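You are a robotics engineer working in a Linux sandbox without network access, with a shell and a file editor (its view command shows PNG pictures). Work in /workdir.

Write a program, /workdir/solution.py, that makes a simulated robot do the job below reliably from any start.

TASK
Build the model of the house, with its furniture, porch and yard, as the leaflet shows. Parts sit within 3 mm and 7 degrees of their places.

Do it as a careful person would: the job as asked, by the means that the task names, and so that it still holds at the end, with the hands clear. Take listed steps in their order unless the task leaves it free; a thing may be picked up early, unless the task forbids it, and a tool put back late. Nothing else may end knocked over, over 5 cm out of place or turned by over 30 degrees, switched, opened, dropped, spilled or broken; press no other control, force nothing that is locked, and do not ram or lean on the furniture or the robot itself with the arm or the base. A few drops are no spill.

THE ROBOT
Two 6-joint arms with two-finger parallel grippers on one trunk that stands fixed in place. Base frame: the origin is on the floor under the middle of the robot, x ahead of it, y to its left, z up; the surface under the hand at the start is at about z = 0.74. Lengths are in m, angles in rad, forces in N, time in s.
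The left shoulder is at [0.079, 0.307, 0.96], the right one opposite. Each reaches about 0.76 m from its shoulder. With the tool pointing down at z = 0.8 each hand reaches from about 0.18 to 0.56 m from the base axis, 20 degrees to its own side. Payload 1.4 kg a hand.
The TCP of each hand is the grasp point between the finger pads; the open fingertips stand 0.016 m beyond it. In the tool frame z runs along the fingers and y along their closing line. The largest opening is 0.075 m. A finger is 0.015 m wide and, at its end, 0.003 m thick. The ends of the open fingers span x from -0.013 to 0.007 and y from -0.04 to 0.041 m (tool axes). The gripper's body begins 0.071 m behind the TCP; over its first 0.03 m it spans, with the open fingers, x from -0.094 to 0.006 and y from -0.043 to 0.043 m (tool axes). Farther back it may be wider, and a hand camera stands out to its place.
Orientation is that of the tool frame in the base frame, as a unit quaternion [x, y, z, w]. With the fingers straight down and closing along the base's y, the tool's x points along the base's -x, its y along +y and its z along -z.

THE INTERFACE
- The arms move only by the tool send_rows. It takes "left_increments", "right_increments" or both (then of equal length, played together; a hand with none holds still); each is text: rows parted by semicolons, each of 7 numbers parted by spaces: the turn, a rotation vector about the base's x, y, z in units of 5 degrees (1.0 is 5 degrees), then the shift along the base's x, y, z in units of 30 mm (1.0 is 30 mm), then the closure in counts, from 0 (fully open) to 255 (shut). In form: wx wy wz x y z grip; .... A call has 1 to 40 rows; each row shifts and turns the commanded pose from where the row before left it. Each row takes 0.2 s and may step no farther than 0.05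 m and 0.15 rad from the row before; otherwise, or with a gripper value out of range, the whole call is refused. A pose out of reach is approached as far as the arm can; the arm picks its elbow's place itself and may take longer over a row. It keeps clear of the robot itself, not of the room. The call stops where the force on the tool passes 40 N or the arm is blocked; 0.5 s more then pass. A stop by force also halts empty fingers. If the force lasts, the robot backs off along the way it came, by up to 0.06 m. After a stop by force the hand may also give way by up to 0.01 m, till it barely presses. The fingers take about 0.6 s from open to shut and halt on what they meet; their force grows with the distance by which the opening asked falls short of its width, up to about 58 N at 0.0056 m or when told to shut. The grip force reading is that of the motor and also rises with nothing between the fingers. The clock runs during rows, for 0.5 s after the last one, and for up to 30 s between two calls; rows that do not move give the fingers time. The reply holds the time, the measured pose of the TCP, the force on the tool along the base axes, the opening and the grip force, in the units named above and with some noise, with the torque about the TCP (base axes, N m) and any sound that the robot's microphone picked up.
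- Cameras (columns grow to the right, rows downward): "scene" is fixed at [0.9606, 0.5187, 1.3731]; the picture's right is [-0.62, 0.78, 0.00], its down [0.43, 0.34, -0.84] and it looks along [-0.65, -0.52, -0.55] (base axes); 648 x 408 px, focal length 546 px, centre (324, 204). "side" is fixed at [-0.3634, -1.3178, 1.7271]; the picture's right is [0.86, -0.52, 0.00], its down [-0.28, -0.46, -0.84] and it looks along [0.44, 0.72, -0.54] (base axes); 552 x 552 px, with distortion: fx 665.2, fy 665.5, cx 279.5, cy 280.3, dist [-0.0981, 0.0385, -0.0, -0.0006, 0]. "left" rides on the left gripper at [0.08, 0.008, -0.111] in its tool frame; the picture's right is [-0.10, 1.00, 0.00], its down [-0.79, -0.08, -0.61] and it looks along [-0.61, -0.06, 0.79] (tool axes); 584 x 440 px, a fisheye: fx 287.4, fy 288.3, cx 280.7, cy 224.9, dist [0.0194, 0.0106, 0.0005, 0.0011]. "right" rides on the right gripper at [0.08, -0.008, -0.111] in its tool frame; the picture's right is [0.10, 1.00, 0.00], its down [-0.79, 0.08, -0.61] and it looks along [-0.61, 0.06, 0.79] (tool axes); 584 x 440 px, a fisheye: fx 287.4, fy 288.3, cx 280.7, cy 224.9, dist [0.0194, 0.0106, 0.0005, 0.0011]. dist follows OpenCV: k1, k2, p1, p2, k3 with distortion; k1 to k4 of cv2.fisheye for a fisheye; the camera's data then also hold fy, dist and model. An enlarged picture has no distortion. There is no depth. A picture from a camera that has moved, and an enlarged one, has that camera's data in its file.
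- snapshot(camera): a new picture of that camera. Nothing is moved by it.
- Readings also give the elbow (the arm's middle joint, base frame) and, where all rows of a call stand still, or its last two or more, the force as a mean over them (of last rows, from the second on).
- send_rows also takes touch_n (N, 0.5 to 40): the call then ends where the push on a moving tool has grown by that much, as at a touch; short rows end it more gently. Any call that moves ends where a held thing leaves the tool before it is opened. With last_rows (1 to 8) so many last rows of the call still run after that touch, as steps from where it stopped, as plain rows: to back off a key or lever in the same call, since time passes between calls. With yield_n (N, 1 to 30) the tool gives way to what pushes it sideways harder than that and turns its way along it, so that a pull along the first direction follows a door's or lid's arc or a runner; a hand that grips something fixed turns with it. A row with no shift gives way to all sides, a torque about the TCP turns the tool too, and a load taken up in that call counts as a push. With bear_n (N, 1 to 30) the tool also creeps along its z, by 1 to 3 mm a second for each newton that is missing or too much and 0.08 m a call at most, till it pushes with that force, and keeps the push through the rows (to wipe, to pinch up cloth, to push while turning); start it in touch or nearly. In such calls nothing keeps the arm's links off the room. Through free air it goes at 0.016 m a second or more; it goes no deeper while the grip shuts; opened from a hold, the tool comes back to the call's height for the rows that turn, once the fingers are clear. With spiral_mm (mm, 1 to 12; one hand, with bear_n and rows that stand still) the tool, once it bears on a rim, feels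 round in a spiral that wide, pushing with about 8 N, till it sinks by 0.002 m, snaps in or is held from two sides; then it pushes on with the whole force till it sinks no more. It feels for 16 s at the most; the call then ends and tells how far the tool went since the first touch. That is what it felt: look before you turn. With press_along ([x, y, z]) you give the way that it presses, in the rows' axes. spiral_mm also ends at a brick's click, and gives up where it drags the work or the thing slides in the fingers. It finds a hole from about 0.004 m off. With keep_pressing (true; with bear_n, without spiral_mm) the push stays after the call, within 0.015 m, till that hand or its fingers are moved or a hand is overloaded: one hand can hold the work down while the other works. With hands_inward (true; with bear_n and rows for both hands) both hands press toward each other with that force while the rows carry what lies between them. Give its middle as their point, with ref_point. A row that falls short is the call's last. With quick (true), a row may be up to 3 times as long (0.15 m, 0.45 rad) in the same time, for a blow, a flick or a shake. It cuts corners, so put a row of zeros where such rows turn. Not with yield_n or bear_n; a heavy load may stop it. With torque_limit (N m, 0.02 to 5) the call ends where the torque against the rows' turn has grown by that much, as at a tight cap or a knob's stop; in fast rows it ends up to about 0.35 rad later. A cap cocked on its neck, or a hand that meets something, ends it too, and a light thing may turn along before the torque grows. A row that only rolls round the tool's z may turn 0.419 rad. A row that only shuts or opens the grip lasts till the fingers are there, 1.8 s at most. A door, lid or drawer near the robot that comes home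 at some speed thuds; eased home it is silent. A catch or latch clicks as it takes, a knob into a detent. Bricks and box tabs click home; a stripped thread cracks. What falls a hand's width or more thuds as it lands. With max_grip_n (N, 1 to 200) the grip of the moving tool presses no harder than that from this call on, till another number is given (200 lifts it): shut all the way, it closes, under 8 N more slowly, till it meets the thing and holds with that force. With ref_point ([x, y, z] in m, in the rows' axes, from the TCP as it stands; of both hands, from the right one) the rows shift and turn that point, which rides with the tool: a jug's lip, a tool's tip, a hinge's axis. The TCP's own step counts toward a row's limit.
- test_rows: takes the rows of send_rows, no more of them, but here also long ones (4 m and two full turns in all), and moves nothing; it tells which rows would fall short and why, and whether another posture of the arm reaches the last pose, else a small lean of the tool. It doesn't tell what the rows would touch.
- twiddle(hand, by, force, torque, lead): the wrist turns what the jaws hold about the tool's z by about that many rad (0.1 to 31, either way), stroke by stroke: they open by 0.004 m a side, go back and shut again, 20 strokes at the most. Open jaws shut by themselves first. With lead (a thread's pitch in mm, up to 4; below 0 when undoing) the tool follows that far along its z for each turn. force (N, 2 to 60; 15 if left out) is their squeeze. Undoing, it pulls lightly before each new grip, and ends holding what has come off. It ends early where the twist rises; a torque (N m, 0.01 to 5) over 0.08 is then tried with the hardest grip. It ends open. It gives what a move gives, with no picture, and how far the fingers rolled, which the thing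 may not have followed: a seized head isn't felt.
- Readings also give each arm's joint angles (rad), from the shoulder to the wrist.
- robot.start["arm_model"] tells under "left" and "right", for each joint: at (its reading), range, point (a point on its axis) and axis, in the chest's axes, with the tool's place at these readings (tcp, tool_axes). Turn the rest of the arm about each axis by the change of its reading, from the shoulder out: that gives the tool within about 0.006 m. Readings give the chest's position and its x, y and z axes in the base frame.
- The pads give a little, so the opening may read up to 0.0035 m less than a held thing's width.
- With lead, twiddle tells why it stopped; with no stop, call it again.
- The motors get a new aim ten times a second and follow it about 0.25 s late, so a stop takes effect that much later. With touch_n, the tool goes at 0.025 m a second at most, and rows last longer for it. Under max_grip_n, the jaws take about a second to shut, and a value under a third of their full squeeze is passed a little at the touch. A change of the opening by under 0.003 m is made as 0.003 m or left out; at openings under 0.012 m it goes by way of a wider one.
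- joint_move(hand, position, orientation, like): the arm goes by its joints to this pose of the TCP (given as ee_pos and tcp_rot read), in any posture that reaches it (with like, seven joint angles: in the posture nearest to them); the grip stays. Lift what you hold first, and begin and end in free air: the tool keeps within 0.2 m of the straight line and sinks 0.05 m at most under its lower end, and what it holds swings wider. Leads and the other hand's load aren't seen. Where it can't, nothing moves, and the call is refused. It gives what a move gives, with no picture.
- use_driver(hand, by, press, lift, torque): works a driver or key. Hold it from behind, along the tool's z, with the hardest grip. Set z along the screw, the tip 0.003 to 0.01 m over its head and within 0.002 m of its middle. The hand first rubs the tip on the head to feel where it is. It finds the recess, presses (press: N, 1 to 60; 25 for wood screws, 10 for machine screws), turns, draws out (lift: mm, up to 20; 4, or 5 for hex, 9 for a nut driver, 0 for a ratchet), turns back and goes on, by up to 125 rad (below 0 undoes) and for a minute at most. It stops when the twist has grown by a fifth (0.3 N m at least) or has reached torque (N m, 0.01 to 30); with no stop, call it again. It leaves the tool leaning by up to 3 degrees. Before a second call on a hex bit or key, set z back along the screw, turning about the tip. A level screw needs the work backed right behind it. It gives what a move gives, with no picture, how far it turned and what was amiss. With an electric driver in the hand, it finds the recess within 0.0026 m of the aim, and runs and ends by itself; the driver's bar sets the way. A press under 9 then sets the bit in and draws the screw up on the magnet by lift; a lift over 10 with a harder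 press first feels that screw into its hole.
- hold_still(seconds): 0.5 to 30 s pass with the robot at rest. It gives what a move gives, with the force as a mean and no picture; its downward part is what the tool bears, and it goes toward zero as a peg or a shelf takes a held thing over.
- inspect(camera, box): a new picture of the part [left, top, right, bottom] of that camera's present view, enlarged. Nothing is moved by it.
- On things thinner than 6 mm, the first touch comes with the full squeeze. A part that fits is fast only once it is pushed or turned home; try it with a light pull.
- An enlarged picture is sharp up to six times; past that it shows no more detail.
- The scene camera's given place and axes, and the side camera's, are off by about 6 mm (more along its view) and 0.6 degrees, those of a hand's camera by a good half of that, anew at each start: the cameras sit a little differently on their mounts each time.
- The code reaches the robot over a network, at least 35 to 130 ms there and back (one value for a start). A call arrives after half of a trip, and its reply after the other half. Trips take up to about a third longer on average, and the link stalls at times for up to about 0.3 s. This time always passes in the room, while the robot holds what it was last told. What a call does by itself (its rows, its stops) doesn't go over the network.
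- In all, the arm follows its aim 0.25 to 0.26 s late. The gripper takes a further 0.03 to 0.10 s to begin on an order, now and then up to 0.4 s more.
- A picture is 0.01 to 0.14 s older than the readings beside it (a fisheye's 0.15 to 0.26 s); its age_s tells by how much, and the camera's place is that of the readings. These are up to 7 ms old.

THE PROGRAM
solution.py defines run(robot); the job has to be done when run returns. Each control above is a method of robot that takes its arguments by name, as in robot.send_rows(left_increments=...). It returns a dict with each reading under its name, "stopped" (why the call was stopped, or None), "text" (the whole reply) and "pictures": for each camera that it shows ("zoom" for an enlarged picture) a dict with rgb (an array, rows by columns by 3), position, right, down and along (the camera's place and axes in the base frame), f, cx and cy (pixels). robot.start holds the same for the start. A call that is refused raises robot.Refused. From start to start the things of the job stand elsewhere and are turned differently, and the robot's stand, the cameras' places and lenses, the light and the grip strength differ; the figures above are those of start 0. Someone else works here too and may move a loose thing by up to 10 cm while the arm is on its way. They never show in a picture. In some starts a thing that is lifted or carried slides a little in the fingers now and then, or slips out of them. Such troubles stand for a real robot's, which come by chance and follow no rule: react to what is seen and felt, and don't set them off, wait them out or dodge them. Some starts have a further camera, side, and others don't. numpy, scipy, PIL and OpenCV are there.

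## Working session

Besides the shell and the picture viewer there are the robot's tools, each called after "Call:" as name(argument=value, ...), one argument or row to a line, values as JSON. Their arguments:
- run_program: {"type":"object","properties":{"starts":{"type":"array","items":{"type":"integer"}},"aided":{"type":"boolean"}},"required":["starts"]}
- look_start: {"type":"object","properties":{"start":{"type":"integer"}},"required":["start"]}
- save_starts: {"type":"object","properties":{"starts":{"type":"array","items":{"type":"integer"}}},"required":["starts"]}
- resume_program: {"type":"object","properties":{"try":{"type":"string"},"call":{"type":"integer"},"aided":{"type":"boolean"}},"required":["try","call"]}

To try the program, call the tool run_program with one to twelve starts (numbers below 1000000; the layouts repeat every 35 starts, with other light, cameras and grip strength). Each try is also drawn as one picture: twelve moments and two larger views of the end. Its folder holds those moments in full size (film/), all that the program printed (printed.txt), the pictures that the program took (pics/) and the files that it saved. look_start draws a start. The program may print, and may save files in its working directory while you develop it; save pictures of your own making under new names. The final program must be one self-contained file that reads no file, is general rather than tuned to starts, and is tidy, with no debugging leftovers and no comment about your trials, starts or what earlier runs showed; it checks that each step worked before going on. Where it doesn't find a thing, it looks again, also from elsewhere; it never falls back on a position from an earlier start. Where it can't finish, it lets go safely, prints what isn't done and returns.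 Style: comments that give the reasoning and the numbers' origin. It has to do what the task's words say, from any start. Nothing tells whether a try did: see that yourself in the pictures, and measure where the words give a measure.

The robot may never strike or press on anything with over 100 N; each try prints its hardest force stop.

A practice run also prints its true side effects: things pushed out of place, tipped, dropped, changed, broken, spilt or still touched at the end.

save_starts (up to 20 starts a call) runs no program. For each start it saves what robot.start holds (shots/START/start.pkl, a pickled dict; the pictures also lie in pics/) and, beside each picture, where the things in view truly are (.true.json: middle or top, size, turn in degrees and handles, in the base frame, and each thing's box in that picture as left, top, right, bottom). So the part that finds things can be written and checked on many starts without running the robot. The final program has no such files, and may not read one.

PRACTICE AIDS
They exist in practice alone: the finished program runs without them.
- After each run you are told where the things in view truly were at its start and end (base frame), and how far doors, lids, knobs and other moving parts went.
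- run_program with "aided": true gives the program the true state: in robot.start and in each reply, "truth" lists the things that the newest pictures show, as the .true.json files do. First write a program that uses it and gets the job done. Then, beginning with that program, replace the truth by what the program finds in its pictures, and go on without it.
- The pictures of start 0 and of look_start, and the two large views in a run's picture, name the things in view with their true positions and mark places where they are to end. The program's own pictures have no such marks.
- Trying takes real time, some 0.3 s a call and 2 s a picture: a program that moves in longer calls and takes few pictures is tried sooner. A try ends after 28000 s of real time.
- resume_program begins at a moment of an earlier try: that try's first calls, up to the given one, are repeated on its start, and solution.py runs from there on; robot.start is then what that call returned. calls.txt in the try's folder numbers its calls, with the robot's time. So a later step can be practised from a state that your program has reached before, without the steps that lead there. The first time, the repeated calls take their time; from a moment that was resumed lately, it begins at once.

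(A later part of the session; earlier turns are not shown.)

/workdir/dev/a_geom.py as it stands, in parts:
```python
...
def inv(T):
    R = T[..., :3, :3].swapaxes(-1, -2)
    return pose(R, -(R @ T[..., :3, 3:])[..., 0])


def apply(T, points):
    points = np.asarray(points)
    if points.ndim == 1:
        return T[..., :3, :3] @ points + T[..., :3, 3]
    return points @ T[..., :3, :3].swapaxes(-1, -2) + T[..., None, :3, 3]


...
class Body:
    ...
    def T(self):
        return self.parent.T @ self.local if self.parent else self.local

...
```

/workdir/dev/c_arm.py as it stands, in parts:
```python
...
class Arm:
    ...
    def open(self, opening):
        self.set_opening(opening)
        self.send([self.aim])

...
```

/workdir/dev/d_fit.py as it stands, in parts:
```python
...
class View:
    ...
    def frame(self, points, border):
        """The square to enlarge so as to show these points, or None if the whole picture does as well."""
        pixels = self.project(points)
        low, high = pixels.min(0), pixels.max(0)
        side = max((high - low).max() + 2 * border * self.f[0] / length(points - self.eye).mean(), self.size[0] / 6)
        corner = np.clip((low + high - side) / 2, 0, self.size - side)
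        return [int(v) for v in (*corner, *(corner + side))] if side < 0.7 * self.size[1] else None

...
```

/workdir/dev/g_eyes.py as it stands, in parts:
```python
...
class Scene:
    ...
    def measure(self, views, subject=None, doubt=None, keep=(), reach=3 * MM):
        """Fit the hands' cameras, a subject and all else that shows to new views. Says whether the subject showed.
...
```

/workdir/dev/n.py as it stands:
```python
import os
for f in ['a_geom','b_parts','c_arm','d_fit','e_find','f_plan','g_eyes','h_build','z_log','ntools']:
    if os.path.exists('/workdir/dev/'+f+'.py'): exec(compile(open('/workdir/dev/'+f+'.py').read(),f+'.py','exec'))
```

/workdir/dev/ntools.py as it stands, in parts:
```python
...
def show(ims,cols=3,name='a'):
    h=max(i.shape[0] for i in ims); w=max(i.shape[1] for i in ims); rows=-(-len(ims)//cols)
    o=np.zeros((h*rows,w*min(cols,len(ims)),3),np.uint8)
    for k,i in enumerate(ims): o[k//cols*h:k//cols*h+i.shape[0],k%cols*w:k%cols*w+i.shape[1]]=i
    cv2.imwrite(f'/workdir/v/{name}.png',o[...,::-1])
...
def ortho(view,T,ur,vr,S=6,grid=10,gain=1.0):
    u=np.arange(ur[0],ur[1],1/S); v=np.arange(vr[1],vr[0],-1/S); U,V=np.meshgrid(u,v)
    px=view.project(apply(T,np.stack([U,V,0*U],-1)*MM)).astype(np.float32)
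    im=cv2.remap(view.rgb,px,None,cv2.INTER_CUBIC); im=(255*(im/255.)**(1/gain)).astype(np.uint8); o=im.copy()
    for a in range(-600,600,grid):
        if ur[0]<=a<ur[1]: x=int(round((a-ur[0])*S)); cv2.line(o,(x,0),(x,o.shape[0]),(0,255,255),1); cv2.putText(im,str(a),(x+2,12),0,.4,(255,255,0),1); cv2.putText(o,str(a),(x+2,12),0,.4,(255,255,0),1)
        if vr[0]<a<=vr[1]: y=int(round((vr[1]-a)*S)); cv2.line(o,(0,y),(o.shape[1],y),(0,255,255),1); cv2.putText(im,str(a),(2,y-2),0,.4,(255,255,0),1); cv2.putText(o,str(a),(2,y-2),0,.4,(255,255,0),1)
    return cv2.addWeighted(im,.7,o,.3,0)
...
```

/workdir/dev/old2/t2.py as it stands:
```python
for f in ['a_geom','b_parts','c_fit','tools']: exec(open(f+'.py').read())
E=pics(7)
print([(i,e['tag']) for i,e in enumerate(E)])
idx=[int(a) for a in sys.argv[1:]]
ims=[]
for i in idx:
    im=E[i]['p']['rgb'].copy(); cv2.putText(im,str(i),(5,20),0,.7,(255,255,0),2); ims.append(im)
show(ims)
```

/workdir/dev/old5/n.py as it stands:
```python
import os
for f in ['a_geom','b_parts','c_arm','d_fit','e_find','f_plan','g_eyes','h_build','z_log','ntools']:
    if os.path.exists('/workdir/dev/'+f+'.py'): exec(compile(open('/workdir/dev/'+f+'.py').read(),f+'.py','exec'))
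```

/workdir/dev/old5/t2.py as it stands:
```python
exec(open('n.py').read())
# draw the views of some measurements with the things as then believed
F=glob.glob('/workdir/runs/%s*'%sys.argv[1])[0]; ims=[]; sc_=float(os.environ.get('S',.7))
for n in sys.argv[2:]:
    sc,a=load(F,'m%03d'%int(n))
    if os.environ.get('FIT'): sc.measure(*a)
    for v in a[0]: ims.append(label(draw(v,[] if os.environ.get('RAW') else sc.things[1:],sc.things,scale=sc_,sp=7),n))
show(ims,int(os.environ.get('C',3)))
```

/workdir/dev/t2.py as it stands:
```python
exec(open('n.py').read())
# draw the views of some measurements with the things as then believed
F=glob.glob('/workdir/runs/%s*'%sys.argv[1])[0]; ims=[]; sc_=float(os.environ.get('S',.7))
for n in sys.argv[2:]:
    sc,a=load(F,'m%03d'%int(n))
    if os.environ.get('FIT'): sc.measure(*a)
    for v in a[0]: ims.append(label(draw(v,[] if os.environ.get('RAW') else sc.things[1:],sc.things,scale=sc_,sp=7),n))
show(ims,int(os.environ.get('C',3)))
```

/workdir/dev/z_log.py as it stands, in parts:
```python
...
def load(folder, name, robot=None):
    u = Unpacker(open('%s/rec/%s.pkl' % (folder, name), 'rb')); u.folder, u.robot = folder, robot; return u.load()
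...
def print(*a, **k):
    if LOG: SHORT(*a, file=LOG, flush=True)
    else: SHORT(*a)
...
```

```bash
cd /workdir/dev; ./pl 024_start0 440 1300 | uniq; 
```

```text
P441 l porch_roo L0 [0.6 0 0 -1.1 -0.3 8.2] [0.5 -0.1 -0.1 -0.6 -0.2 8.3] [0.5 -0.4 -0.1 0.4 0.2 8.4]
  ! c496 step 9 the porch roof did not go in
  confirm long_blue 0.62 [0.2 0.3 -0.1 -0.4 0.2 0.1] there
  confirm column 0.43 [0.1 0 0.4 -0.5 0.1 0.1] there seated
P505 l porch_roo L5 m 0.5 0.8 [0.9 -0.1 -0.3 0.5 0 10.3] [0 0.1 -0.2 0.2 -2 2.1] [0.7 -0.4 0.1 -0.2 0.2 0.4]
T524 r sign L10 shut 35.0 32.8 [-0.1 0.1 -0.1 -0.5 -0.4 -0.3]
P533 r sign L10 m 0.3 0.6 [-0.1 -0.1 -0.2 0.2 1 11.3] [-0.1 0 0.4 -0.1 -0.4 3.1] [0.2 0.1 -0.5 0 -0.1 0.2]
T551 r tree L0 shut 25.0 33.8 [0.1 0.3 0 -1.2 0 -2 ]
P558 r tree L0 m 0.7 0.2 [-0.1 -0.4 1.7 0.2 -0.7 12.3] [0 0 -2.4 0.8 -0.4 0.9] [-0.2 0.1 -2.8 0.7 -0.2 0.2]
T576 r tree L0 shut 24.8 33.6 [-0.1 -0.2 0 0.6 -0.1 0.2]
P585 r tree L0 m 0.5 0.2 [-0.2 -0.1 0.2 0.2 -0.7 7.5] [0.2 0.3 0.4 -0.1 0.3 4.9] [-0.2 -0.1 0.2 -0.1 -0.3 0.4]
INSPECT c609
RESEAT c624 long_bric 2.4 2.9 shut 5.3 36.0 [0.1 0.3 0 -0.8 0.5 0.7] m 0.2 0.5 [-1.7 -0.2 -0.2 0.6 -2.4 -0.1] [-0.3 0 0 0.4 0.5 0 ] [0.5 -0.1 0.1 0.1 0.3 -0.1]
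T646 r upper_flo L10 shut 31.8 34.4 [0 0.1 0.1 -0.4 0.4 -0.6]
P654 r upper_flo L10 m 1.0 0.1 [0.2 -0.1 0.2 -1.1 -0.7 12.2] [0 0.2 0 -0.1 0.4 2.8] [0.1 -0.1 0 0.5 0.9 0.2]
T674 l bed L9 shut 48.3 33.6 [0.3 0.2 0.3 -2 0.4 -1.4]
P681 l bed L10 m 0.7 0.9 [0.1 -1.6 -0.6 -0.4 -1.2 9.4] [0.1 0.3 0 -0.2 0.2 0.3] [0.7 -0.5 0.3 -0.4 0.8 0 ]
T700 l long_blue L10 shut 5.3 35.5 [0 -0.1 0.1 0.4 -0.2 -0.3]
P709 l long_blue L10 m 2.5 0.8 [-0.1 0 -0.3 -0.8 -0.3 15.7] [0.4 0.2 0.4 0.1 -0.2 2.2] [-0.8 0.1 0.1 0.6 -0.6 0.3]
  confirm short_blu 0.59 [0.3 -0.2 0 0.4 -0.3 0.1] there
RESEAT c737 upper_flo 2.2 0.4 shut 21.7 36.5 [0.1 -0.1 -0.3 0.6 0.1 -1.4] m 0.5 0.1 [0 0.1 0.1 1 -1.9 -0.2] [-0.1 0 0.1 1 -1.7 0.3] [0 0 0.1 -0.3 -0.2 0.3]
T758 r long_blue L20 shut 5.3 36.2 [0 0 0 0.3 0.2 0 ]
P768 r long_blue L20 m 0.8 0.3 [0.1 0 0.1 0.4 0.2 8.8] [-0.1 -0.1 -0.1 0.3 0.4 2.9] [0.2 0 0 0.3 0 0 ]
T798 l short_blu L30 shut 5.3 33.3 [-0.5 0.3 -0.3 0.6 -0.6 -0.3]
P807 l short_blu L30 m 0.3 0.5 [0.1 0.1 -0.2 -0.2 -1 13.4] [-0.7 0.1 -0.3 -0.3 -1 1.5] [-0.1 0 0.5 0.1 0 -0.3]
T837 l short_blu L20 shut 5.3 36.0 [0 0 0 -0.4 0 -0.5]
P846 l short_blu L20 m 0.9 0.5 [0.1 -0.4 -0.1 1.1 0.2 11.6] [-0.1 0.1 0.1 -0.3 -0.2 3.1] [-0.2 0.4 -0.3 -0.2 0.1 0.7]
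INSPECT c872
RESEAT c892 short_bri 2.3 8.6 m 2.3 8.6
T892 r roof L28 shut 23.8 34.9 [0 0 0 0 0.2 -0.2]
P899 r roof L30 m 2.3 0.3 [1 -0.6 -0.8 -1.2 0.2 11.6] [0.3 0.4 1.3 0.5 0.4 3.2] [0 0.3 -0.1 1 1.1 -2 ]
T924 r chimney_p L20 shut 14.7 34.0 [0 -0.2 0 0.7 0 -0.2]
P934 r chimney_p L20 [0 -1.4 -0.5 1.5 -1.3 4 ] [-1.5 -0.4 0.2 0.8 -0.7 13.3] [-1 -2.7 0.2 1.3 -0.5 4.5]
  ! c1001 step 19 the right arm stopped: a pose was out of reach
  confirm roof 0.34 [-0.4 1.2 -3.5 6.1 -8.6 -4.9] there seated
P1006 r chimney_p SPOT L15 [-10.7 -0.2 0 -47.5 -11.5 13.7] [0.8 2.1 -0.6 1.5 2.2 12.7] [0.7 0.7 -0.1 0.6 0.8 3.5]
  ! c1031 step 20 the chimney pot does not go down
P1031 r chimney_p SPOT L2 m 1.5 2.3 [-1.1 0.1 0.1 -0.4 -1.6 8 ] [0.4 0.9 0.4 -0.4 0.8 3.3] [-2.1 0.9 4.1 0.9 0.8 0.5]
RESEAT c1069 roof 3.9 0.8 m 3.9 0.8 [0.7 -0.3 0.2 -0.5 2.4 -2.8]
  ! c1073 step 20 the roof does not show before the left hand
  confirm roof 0.13 [-7.5 2 -2.1 8.1 -11.1 6.3] NOT THERE seated
  confirm roof 0.13 [4.5 0.7 -3.6 7.2 8.9 10.9] NOT THERE
  ! c1118 step 19 the right arm stopped: a pose was out of reach
  confirm long_blue 0.16 [-10.2 3.7 8.5 9.6 6.4 8.7] NOT THERE seated
  confirm long_blue 0.07 [-9.9 12.9 -6.8 5.2 -0.4 8.3] NOT THERE
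  confirm long_blue 0.10 [3.1 -25.2 -10 13.8 -22.1 -2.3] NOT THERE
  confirm long_blue 0.12 [-7.4 12.7 -2.2 -0.6 13.7 -1.4] NOT THERE
  confirm roof 0.41 [1.5 0.9 0.3 -1.8 1.2 0.4] there
  confirm long_blue 0.03 [-12 -4.7 -8.3 -28.4 -11 5 ] NOT THERE
  confirm long_blue 0.38 [1.5 8.7 -1.7 2.3 1.3 8.4] there
  confirm short_blu 0.15 [-10.1 7.9 8.4 -2.3 9 2.5] there seated
T1215 l short_blu L20 shut 0.0 38.3 [-0.1 -0.1 0 0.6 -0.8 0.7]
  ! c1229 step 16 the fingers missed the short blue wall
  confirm short_blu 0.22 [-14.6 1.2 -2.7 -10.1 -1.7 -2.6] NOT THERE seated
  confirm short_blu 0.44 [0.1 -0.2 0.1 2.3 7.8 -0.2] there
  confirm short_blu 0.08 [-30.1 6.7 -15.7 -7.2 -25 22.3] NOT THERE
  confirm short_blu 0.48 [0.7 1.9 -0.1 0.1 -0.5 -0.6] there
  confirm upper_flo 0.44 [0.2 0.2 -0.3 1.4 8.2 -0.1] there
INSPECT c1270
  confirm short_bri 0.34 [3.7 -0.7 2.7 0.8 3.9 -0.3] there
RESEAT c1292 short_bri 3.0 3.7 m 3.0 3.7
T1292 l long_blue L10 shut 5.3 35.6 [0.1 -0.1 0 -0.4 0.6 -0.7]
```

```bash
cd /workdir/dev; ./pl 024_start5 720 1300 | uniq; echo; ./pl 024_start6 640 1300 | uniq
```

```text
P730 r long_blue L20 m 0.9 0.1 [0 0.2 0 -0.6 0.7 7.4] [0.2 -0.1 -0.1 0.2 0.4 3 ] [0.1 -0.1 0 -0.2 0 0.2]
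T759 r short_blu L30 shut 5.1 35.1 [0.2 0.1 0 0.3 0 0 ]
P770 r short_blu L30 m 0.9 0.3 [0.1 -0.3 0.1 0.8 -0.2 12 ] [0.2 -0.1 0.2 0.1 -0.1 1.9] [-0.2 -0.1 -0.2 0 -0.1 0.1]
T797 l short_blu L30 shut 5.1 34.7 [0 -0.1 0 1.3 -0.2 0.1]
P803 l short_blu L30 m 0.8 0.7 [0.8 0 -0.2 0.9 0.1 7.8] [-0.9 -0.1 0.4 -0.2 0.1 3.8] [-0.6 0.2 -0.1 0.2 0 0.6]
INSPECT c853
T870 r roof L18 shut 23.8 34.0 [0.1 0.2 -0.2 -0.5 0.7 0 ]
P880 r roof L20 m 2.9 0.4 [0.1 -0.1 0.4 -1.9 1 12 ] [-0.3 0 -0.1 0.1 -0.5 3 ] [0.2 -0.2 -0.3 0.4 0.8 -1.5]
  confirm long_bric 0.49 [-0.1 0.1 1.7 -1.9 0.1 -0.2] there seated
  confirm table 0.18 [-6.9 -17.7 -56.7 8.6 -7.4 -2.4] there seated
RESEAT c907 roof 2.9 0.4 shut 23.8 33.4 [-0.2 0.4 0 0.4 -0.4 -1.6] m 2.2 0.2 [0.2 -0.2 -0.4 0.4 0.9 -1.4] [0.5 -0.1 -0.1 0.9 1.1 -1.4] [0.2 0.1 0.1 -1.4 0.6 -1.8]
T925 r chimney_p L11 shut 14.7 32.8 [0 0.4 0.1 -2 0.3 -1.1]
P937 r chimney_p L79 [1.1 1.3 0.2 -0.4 0.7 19.5] [-0.2 0.2 0.8 -0.4 -0.5 10 ] [1.1 -0.4 -0.4 -0.6 -0.4 2.4]
  ! c959 step 20 the chimney pot does not go down
P959 r chimney_p L82 [-0.2 -0.1 0.1 0.5 -1.1 10.7] [-3.5 -0.8 -0.2 0.5 -1.5 10.3] [3.6 -0.3 -0.4 -1.2 0.1 3.3]
  ! c1014 step 20 the chimney pot does not go down
P1014 r chimney_p L80 m 2.5 1.9 [-3.9 -0.5 0.7 1 0.1 10 ] [-4.3 0.5 -0.2 0.3 -1.2 2.6] [1.2 2.2 -1.4 0.7 -1.4 0 ]
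RESEAT c1055 roof 2.9 2.2 shut 23.8 34.2 [-0.1 0.4 0 0.7 0.6 -2.2] m 1.3 0.2 [0.9 0.2 -1 2.2 0.2 -1.8] [0.4 0.1 -0.9 3.7 0 -1.4] [-0.1 -0.1 -0.2 -1.2 -0.2 -1.6]
INSPECT c1077
  confirm short_bri 0.56 [6 0.5 0.3 -0.3 4.7 -0.1] there seated
RESEAT c1100 long_blue 4.5 5.9 m 4.5 5.9

P643 r long_blue L19 m 1.0 0.2 [-0.3 0.3 -0.3 -0.8 0.1 11.7] [-0.3 0.3 0 -0.3 0 0.8] [0.1 0.1 -0.1 0.2 0.2 -0.1]
T660 l short_blu L40 shut 5.3 36.8 [-0.1 0 0 1.4 -0.4 1.2]
P669 l short_blu L40 m 0.5 0.4 [0.1 0 -0.4 -0.2 -0.5 10.3] [0.8 0.4 -0.7 -0.4 -0.2 3.2] [-0.2 0.2 0.3 -0.1 -0.1 -0.1]
T697 l short_blu L10 shut 5.3 36.4 [0 -0.1 0 -0.2 0.1 -1.4]
P705 l short_blu L10 m 0.9 0.4 [-0.2 0.1 0.5 0.9 -1.5 10.6] [-1.6 -0.1 0.1 -0.3 -1.8 3 ] [0 -0.3 0 -0.2 0.2 0.6]
INSPECT c745
RESEAT c761 short_bri 0.9 8.3 m 0.9 8.3
T761 r roof L17 shut 23.8 36.9 [0.1 0.2 -0.2 -0.6 0.1 -1.1]
P767 r roof L20 m 2.3 0.9 [0.1 0.2 0.2 -0.5 0.3 10.7] [-0.1 0.1 0 -0.2 0.1 2.5] [-0.9 0 0.1 -0.6 1.4 -1.1]
T786 r chimney_p L19 shut 14.7 35.3 [-0.1 0 0 -0.4 -0.3 -1.2]
P794 r chimney_p L19 m 1.0 3.4 [-0.3 0.1 0.3 1.1 -0.4 9.7] [-1.3 0.2 -1.1 -0.3 -0.1 2.7] [-3.6 2.9 -0.2 -0.6 0.3 0.2]
INSPECT c814
RESEAT c830 roof 2.7 2.4 shut 23.8 36.6 [0 -0.1 0 0.5 -0.8 -0.2] m 3.1 2.8 [-0.8 -0.4 0.2 0.5 2.4 -1.9] [-2.6 0 0.4 0.1 2.6 -3.1] [-2.8 -0.2 -0.2 -0.5 -0.1 -3 ]
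  confirm roof 0.40 [1.5 -0.2 0.1 -0.6 1.1 0.2] there seated
RESEAT c851 roof 3.5 1.3 shut 24.0 35.4 [-0.1 -0.1 0.1 0.5 -0.6 1.5] m 3.2 0.7 [-1.8 -1.1 -1.1 0.8 -0.9 -3.5] [-0.8 -0.4 -0.9 -1.1 1.5 -1.9] [-0.1 -0.6 -0.3 0.3 0.9 -3 ]
RESEAT c871 roof 3.2 0.7 shut 24.0 35.3 [0 0.2 0 0.1 0 0.2] m 2.2 0.5 [-1.4 -1.7 -0.9 1.3 -2 -3.5] [-0.1 -0.5 -0.1 0.1 1.9 -2.4] [-0.3 -0.3 0 -0.3 -1.6 -0.9]
RESEAT c890 chimney_p 5.9 4.6 shut 15.0 30.5 [-0.2 0 0.1 0.5 -0.9 0.2] m 1.7 3.8 [-3.1 1.1 -2 2.3 -0.6 1.5] [-1.8 3.5 -2.4 -1.6 -0.1 0.6] [-2 3.4 -1.4 0.5 -0.8 1.6]
```

```bash
cd /workdir/dev; ./lg 024_start9 922 1021 | grep -v 'travel\|STEP' | cut -c1-190 | head -90
```

```text
  m183 c922 p[304, 305] ok 1.0s lawn_base 0.71/357 long_blue 0.80/680 | cam[0 0 0 0 -0.2 -0.2] cam[-0.1 -0.1 0 -0.2 0.1 0.6] long_blue[0.2 0 0 -0.8 1 -0.2]
     rel [0 0 0.2 0 -0.3 0.3]
  result misfit 0.9 0.2
 TAKE c922 right roof (457.2 -360.1 754.1 yaw 88.7 lean 0.5) width 24.0 lean 20 [0 0 59]
  m184 c925 p[306] ok 0.4s lawn_base 0.62/69 roof 0.63/286 | cam[0 -0.1 0 0.3 -0.2 -0.4] roof[0.2 0.8 0.2 0.2 0.6 -0.1]
   glide c926 40 [0 -0.1 -0.5 -1.2 -1.9 0.7] lead [4 6 -6 2 10 7] F [-1 0 1]
   fix c927 4 [-0.2 0.1 0 0 -0.1 0.7] lead [1 4 -3 -1 6 2] F [-2 0 0]
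   shut 23.8 33.4 [0 0 0.1 0.1 0.1 -0.2]
   glide c929 19 [0.1 1.1 0.1 -3.8 0.6 -6.3] lead [2 -20 -6 4 7 6] F [0 -1 -2]
 PUT c929 right roof seat (414.8 -102.3 906.6 yaw -91.4 lean 0.1) lean 20
  m185 c935 p[307, 308] ok 1.0s lawn_base 0.69/129 roof 0.51/566 | cam[0 0 0 -0.4 -0.3 0 ] cam[-0.1 0.1 -0.1 0.1 0 0.2] roof[0.1 -0.4 0.5 0.4 0.2 -0.6]
     rel [0.7 -0.4 -0.3 0.2 3.9 24.6]
   fix c936 3 [-0.1 0 0.1 0.3 1 -1.4] lead [6 -17 -7 5 7 13] F [1 1 1]
   glide c937 11 [0.1 -0.2 0.1 0 1.3 1.4] lead [3 -16 -3 -6 6 12] F [1 0 -1]
   fix c938 2 [0.1 0 0.1 -0.6 1.4 -1.4] lead [3 -11 -11 1 8 10] F [0 1 -2]
  m186 c940 p[309, 310] ok 1.5s lawn_base 0.69/127 roof 0.52/576 | cam[0 0 0 0 -0.2 0 ] cam[0 0 0 -0.1 0.2 0.3] roof[0.1 0 0.5 -0.1 0.2 0.2]
     rel [0.3 0 0.4 -2.2 -0.6 10.6]
   fix c941 2 [0 -0.1 0.2 -0.8 1.1 1.2] lead [2 -3 -13 5 7 13] F [-1 -1 -1]
   fix c942 2 [0.1 -0.2 0.1 0.5 1 1.6] lead [1 -4 -7 0 6 11] F [-2 0 -3]
   fix c943 2 [0 0 0 -0.1 0 -1 ] lead [1 -3 -9 1 5 9] F [0 1 0]
   glide c944 9 [-0.1 0.2 0 -0.5 -0.5 0.1] lead [1 -15 -5 -4 4 7] F [2 0 -1]
  m187 c946 p[311, 312] ok 1.1s lawn_base 0.71/125 roof 0.53/563 | cam[0 0 0 0 0.1 0 ] cam[0 0 -0.1 0 -0.3 0.3] roof[-0.4 -0.3 0 0.2 0.3 -0.4]
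     rel [0 0.1 0.3 0.7 -1 3 ]
   fix c947 3 [0.2 -0.3 -0.1 0.6 -0.4 0.1] lead [4 1 -14 5 11 13] F [0 1 -1]
   fix c948 1 [-0.1 0 -0.1 0.6 -0.8 0.9] lead [7 -2 -12 5 9 14] F [-7 -4 -5]
   fix c949 1 [0.1 -0.1 -0.2 1.1 0 1.8] lead [8 -13 3 -8 6 12] F [0 0 -1]
   fix c950 2 [-0.1 0 -0.1 0.4 -0.4 -0.8] lead [5 -13 -2 -3 6 9] F [2 1 -1]
   glide c952 45 [0.4 -0.5 0.2 -0.2 2.3 2.4] lead [1 4 -8 9 3 4] F [-2 -1 -1]
  m188 c954 p[313, 314] ok 0.9s lawn_base 0.71/109 roof 0.55/579 | cam[0 0 0 0 0 -0] cam[0 0 0 -0.3 -0.3 0.7] roof[-0.3 -0.4 -0.4 0.2 0.3 -1.3]
     rel [-0.3 -0.5 -0.4 0.5 0.5 -2.2]
  result [-0.3 -0.5 -0.4 0.5 0.5 -2.2] misfit 2.5 0.7
 RESEAT c954 roof 2.5 0.7
  m189 c956 p[315] ok 0.4s lawn_base 0.54/18 roof 0.65/274 | cam[0 0 0 0 -0.1 0.1] roof[0 0.3 0.3 -0.2 -0.5 0.3]
     rel [-0.3 -0.2 -0.2 0.3 0 -1.9]
   glide c957 36 [0.2 -0.1 -0.1 -0.8 2.3 1.3] lead [3 -3 12 -9 5 3] F [0 0 1]
   fix c958 4 [-0.1 -0.2 0.3 -0.5 0.2 -1.5] lead [2 1 -2 4 3 8] F [1 1 0]
   shut 23.8 33.0 [0 0 -0.1 0.1 0.2 -0.1]
  m190 c962 p[316, 317] ok 1.0s lawn_base 0.68/143 roof 0.52/543 | cam[0.1 0 0 -0.1 0.2 -0.2] cam[0.1 0.1 -0.1 0.3 -0.5 0.3] roof[-0.3 -0.1 -0.2 -0.5 -0.2 0.5]
     rel [-0.2 0.1 0.1 0.8 0.8 -2.2]
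   fix c963 3 [-0.2 0.4 -0.5 -0.3 -2.2 -1 ] lead [7 -13 -7 5 8 8] F [-1 -1 -2]
   fix c964 2 [0 0.1 0 -0.3 0.4 -1.1] lead [5 -13 -6 1 6 3] F [1 1 -1]
   glide c966 45 [0.4 -0.9 0.2 -0.4 2.2 3.9] lead [0 12 -20 21 2 4] F [-3 -1 -1]
  m191 c968 p[318, 319] ok 0.9s lawn_base 0.69/126 roof 0.55/596 | cam[0 0 0 -0.1 0.1 0.2] cam[0 0 0 -0.4 -0.5 0.6] roof[-0.6 0 -0.1 0.4 -0.2 -1.5]
     rel [-0.6 0 0 -0.1 -0.9 -2.3]
  result misfit 2.2 0.6
 TAKE c968 right chimney_p (398.4 -493.2 761.6 yaw 88.9 lean 0.1) width 14.8 lean 20 [0 0 11]
  m192 c971 p[320] ok 0.2s chimney_p 0.65/44 | cam[0 0.1 -0.1 -0.5 -0.3 0.3] chimney_p[0.6 -2.7 -3.2 -1.1 -0.3 0.5]
   fix c972 4 [0.2 0.7 0.8 0.6 0 -1.4] lead [-2 -19 15 -12 -1 8] F [2 -1 0]
   glide c973 36 [0.1 -0.2 -0.1 -1.1 -1.4 1.2] lead [4 -5 14 -15 10 12] F [0 0 1]
   fix c974 4 [0.1 0.3 0.1 -1.6 0.3 -0.2] lead [3 -7 10 -19 9 13] F [-2 0 0]
   fix c975 2 [0 -0.2 -0.4 1.7 -0.5 0.1] lead [2 -9 12 -13 8 4] F [-2 0 1]
   fix c976 2 [0.1 0.1 0 -1.5 1.1 -1.6] lead [3 -16 10 0 8 1] F [4 -2 0]
   fix c977 2 [0 0.1 0.1 0.7 -0.3 1.2] lead [2 -17 14 -12 6 2] F [0 1 0]
   shut 14.9 30.0 [-0.1 -0.1 0.2 0.1 -0.1 0.1]
   glide c979 18 [-0.1 0 0 -1 0.4 -2.8] lead [2 -19 2 3 7 7] F [1 0 0]
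 PUT c979 right chimney_p seat (414.4 -104.3 975.5 yaw 88.6 lean 0.6) lean 20
  m193 c985 p[321, 322] ok 0.4s chimney_p 0.68/212 | cam[0 0 0.2 1.1 0 -0.3] cam[0 -0.1 -0.1 0.6 -0.1 -0.6] chimney_p[-1.4 2.1 0.3 -1.3 0.4 2 ]
     rel [1.6 -0.5 0.2 0.4 -3.5 21.6]
   fix c986 4 [0.3 0.9 -0.1 1 -0.6 -1.1] lead [7 -16 7 -5 12 8] F [7 3 4]
   glide c987 11 [0.4 -0.1 0.2 -1.3 0.3 0.6] lead [8 -7 -5 4 18 10] F [2 1 1]
  m194 c989 p[323, 324] ok 0.4s chimney_p 0.67/208 | cam[0 0 -0.1 -0.2 -0.2 -0.1] cam[0 0 -0.1 0.9 0.2 -0.8] chimney_p[-1.9 0.3 0.3 0.6 0.3 -0.9]
     rel [0.2 -0.7 0.3 -0.1 0.9 10.4]
   glide c990 9 [-0.4 -0.2 0 -0.2 -0.2 0.8] lead [5 -1 -5 4 10 9] F [3 4 3]
  m195 c992 p[325, 326] ok 0.4s chimney_p 0.68/146 | cam[0 0 0 -0.3 -0.1 0.1] cam[0.1 0 -0.1 0.4 0.2 -0.3] chimney_p[-0.2 -3.4 0.3 -0.3 0 -0.4]
     rel [-3.9 0.4 -0.6 -0.5 -0.8 2 ]
   fix c993 1 [-0.2 -0.2 0.5 -1 0.9 1.5] lead [1 5 -9 11 -1 7] F [-1 0 0]
   fix c994 2 [-0.1 -0.4 0.2 0 0.6 1.5] lead [-1 8 -4 5 -4 14] F [1 1 2]
   fix c995 2 [0.3 -0.1 0 0.4 0.6 1.7] lead [1 8 1 3 -1 12] F [0 0 1]
   fix c996 2 [0.2 -0.2 0 0.6 0.5 1.8] lead [1 8 6 1 7 10] F [-2 0 0]
   fix c997 2 [0.2 -0.2 0 0.3 0.4 1.7] lead [0 10 8 0 8 9] F [1 0 5]
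   glide c999 45 [-0.2 0.4 0 0.3 -0.3 -2.2] lead [3 2 -11 12 7 7] F [-1 0 1]
  m196 c1001 p[327, 328] ok 0.4s chimney_p 0.65/224 | cam[0 0.1 0.1 0.5 -0.3 -0.4] cam[-0.1 0 -0.1 -0.5 0 0.2] chimney_p[-4.6 1.6 0.2 -0.1 0.3 -0.9]
     rel [-4.7 1.4 0.2 0.5 0.1 0.5]
  result [-4.7 1.4 0.2 0.5 0.1 0.5] misfit 0.7 3.9
 INSPECT c1001
  m197 c1004 p[329] ok 0.3s lawn_base 0.66/167 | cam[-0.1 -0.3 0 -0.2 0.2 1.5]
  m198 c1006 p[330] ok 0.3s lawn_base 0.66/168 | cam[0 0.1 0 0.1 -0.2 0 ]
  m199 c1008 p[331] ok 0.2s lawn_base 0.64/90 roof 0.40/296 | cam[0.1 0 0 0 0.5 0.2]
  m200 c1012 p[332] ok 0.4s lawn_base 0.70/127 | cam[0 0 0 -0.2 0 -0.1]
  m201 c1014 p[333] ok 0.4s lawn_base 0.66/165 | cam[0 0 0 0.1 0 0.2]
   refit sofa 0.42 [0 0 0 0 0 0] misfit 0.3 1.0
   refit table 0.42 [0 0 0 0 0 0] misfit 0.7 1.1
   refit doorway_w 0.68 [0 0.6 0.3 -1.4 0 1.1] misfit 1.0 1.3
   refit long_bric 0.61 [-1.9 0.3 0.4 -1.2 0.4 0.8] misfit 1.4 1.4
   refit short_bri 0.56 [2.8 2.3 -0.7 -1.7 0.8 1.6]
   refit short_bri 0.66 [-3.3 0 -0.2 -0.3 -2.1 0.3] misfit 1.6 6.7
   refit column 0.60 [0.5 -0.2 1 0.8 -0.1 0 ] misfit 0.4 3.1
   refit column 0.56 [-0.2 1.9 1.2 -1.6 0 0 ] misfit 0.7 2.3
   refit porch_roo 0.69 [0.3 -1.4 0.1 0 0.3 0.5] misfit 1.4 2.0
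   refit sign 0.70 [1.5 0 0.7 0 1.1 0.3] misfit 0.7 2.7
```

```bash
cd /workdir/dev; sed -i 's/sc.measure(\*a)/sc.measure(*a)/' t2.py; S=1.05 FIT=1 C=2 python3 t2.py 024_start9 186 191; sed -n 50,80p ntools.py
```

```text
  m1 c0 p[-1, -1] ok 1.2s lawn_base 0.69/127 roof 0.52/576 | cam[ 0.01 -0.    0.   -0.03 -0.16  0.02] cam[-0.   -0.04  0.03 -0.08  0.2   0.34] roof[ 0.07  0.01  0.47 -0.12  0.2   0.17]
  m2 c0 p[-1, -1] ok 1.5s lawn_base 0.69/126 roof 0.55/596 | cam[ 0.02 -0.01 -0.   -0.06  0.09  0.16] cam[-0.01  0.05 -0.01 -0.35 -0.51  0.57] roof[-0.57 -0.02 -0.05  0.45 -0.2  -1.47]
        out=[]
        for i in range(f,f+len(shape.solids[k].planes)):
            p=shape.planes[i]; a=np.abs(p[:3]).argmax()
            if W[i]>minw and sd[i]<.5*MM: out.append(('%s%s %.1f>%.1f'%('+' if p[a]>0 else '-','xyz'[a],-p[3]*p[a]/MM,(-p[3]+d[i])*p[a]/MM)) if abs(p[a])>.999 else '%s%+.1f'%(p[:3].round(1),d[i]/MM))
        print('   solid',k,*sorted(out,key=lambda s:s[1::-1]),sep='  ')
def plot(x,y,c=None,xr=(-30,30),yr=(-30,30),size=230,title='',step=10,line=False):
    im=np.full((size,size,3),255,np.uint8); X_=lambda v:int((v-xr[0])/(xr[1]-xr[0])*size); Y_=lambda v:int((yr[1]-v)/(yr[1]-yr[0])*size)
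    for g in np.arange(-100,100)*step: cv2.line(im,(X_(g),0),(X_(g),size),(120,)*3 if g==0 else (225,)*3); cv2.line(im,(0,Y_(g)),(size,Y_(g)),(120,)*3 if g==0 else (225,)*3)
    if line: cv2.line(im,(X_(-99),Y_(-99)),(X_(99),Y_(99)),(0,160,0))
    for i in range(len(x)):
        t=0 if c is None else float(np.clip(c[i],-1,1)); cv2.circle(im,(X_(x[i]),Y_(y[i])),1,(int(255*max(t,0)),0,int(255*max(-t,0))),-1)
    cv2.rectangle(im,(0,0),(size-1,size-1),(0,0,0)); cv2.putText(im,title,(3,12),0,.4,(0,0,0)); return im
```

View /workdir/v/a.png

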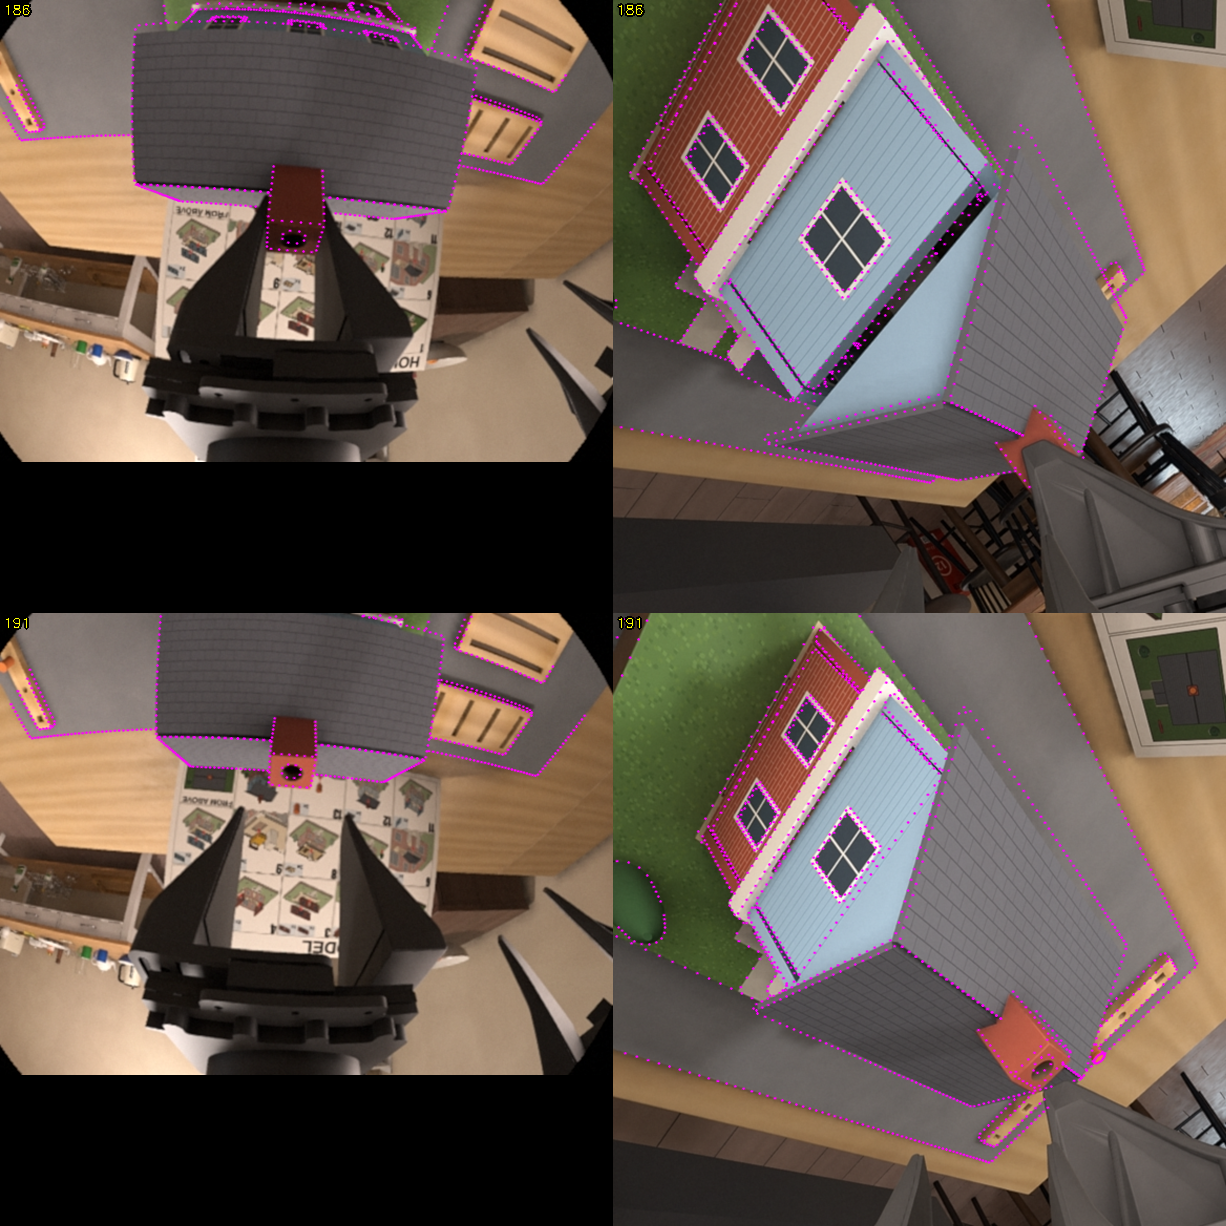

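```bash
cd /workdir/dev; cat > w5.py <<'E'
exec(open('n.py').read())
F=glob.glob('/workdir/runs/024_start9')[0]
ims=[]
for n in (186,191):
    sc,a=load(F,'m%03d'%n); sc.measure(*a); v=a[0][1]; seat=sc.seats[18]
    e=apply(inv(seat.T),v.eye); print(e); s=np.sign(e[0])
    for x in ((75,85) if n==191 else (75,)):
        ims.append(ortho(v,seat.T@frame(Y*s,Z,(s*x,0,0)),(-80,80),(-15,80) if n==191 else (-15,80),S=7.5,gain=1.4))
show(ims,1)
E
OMP_NUM_THREADS=1 python3 w5.py
```

```text
  m1 c0 p[-1, -1] ok 1.6s lawn_base 0.69/127 roof 0.52/576 | cam[ 0.01 -0.    0.   -0.03 -0.16  0.02] cam[-0.   -0.04  0.03 -0.08  0.2   0.34] roof[ 0.07  0.01  0.47 -0.12  0.2   0.17]
[-0.272  0.041  0.15 ]
  m2 c0 p[-1, -1] ok 1.5s lawn_base 0.69/126 roof 0.55/596 | cam[ 0.02 -0.01 -0.   -0.06  0.09  0.16] cam[-0.01  0.05 -0.01 -0.35 -0.51  0.57] roof[-0.57 -0.02 -0.05  0.45 -0.2  -1.47]
[-0.238  0.038  0.215]
```

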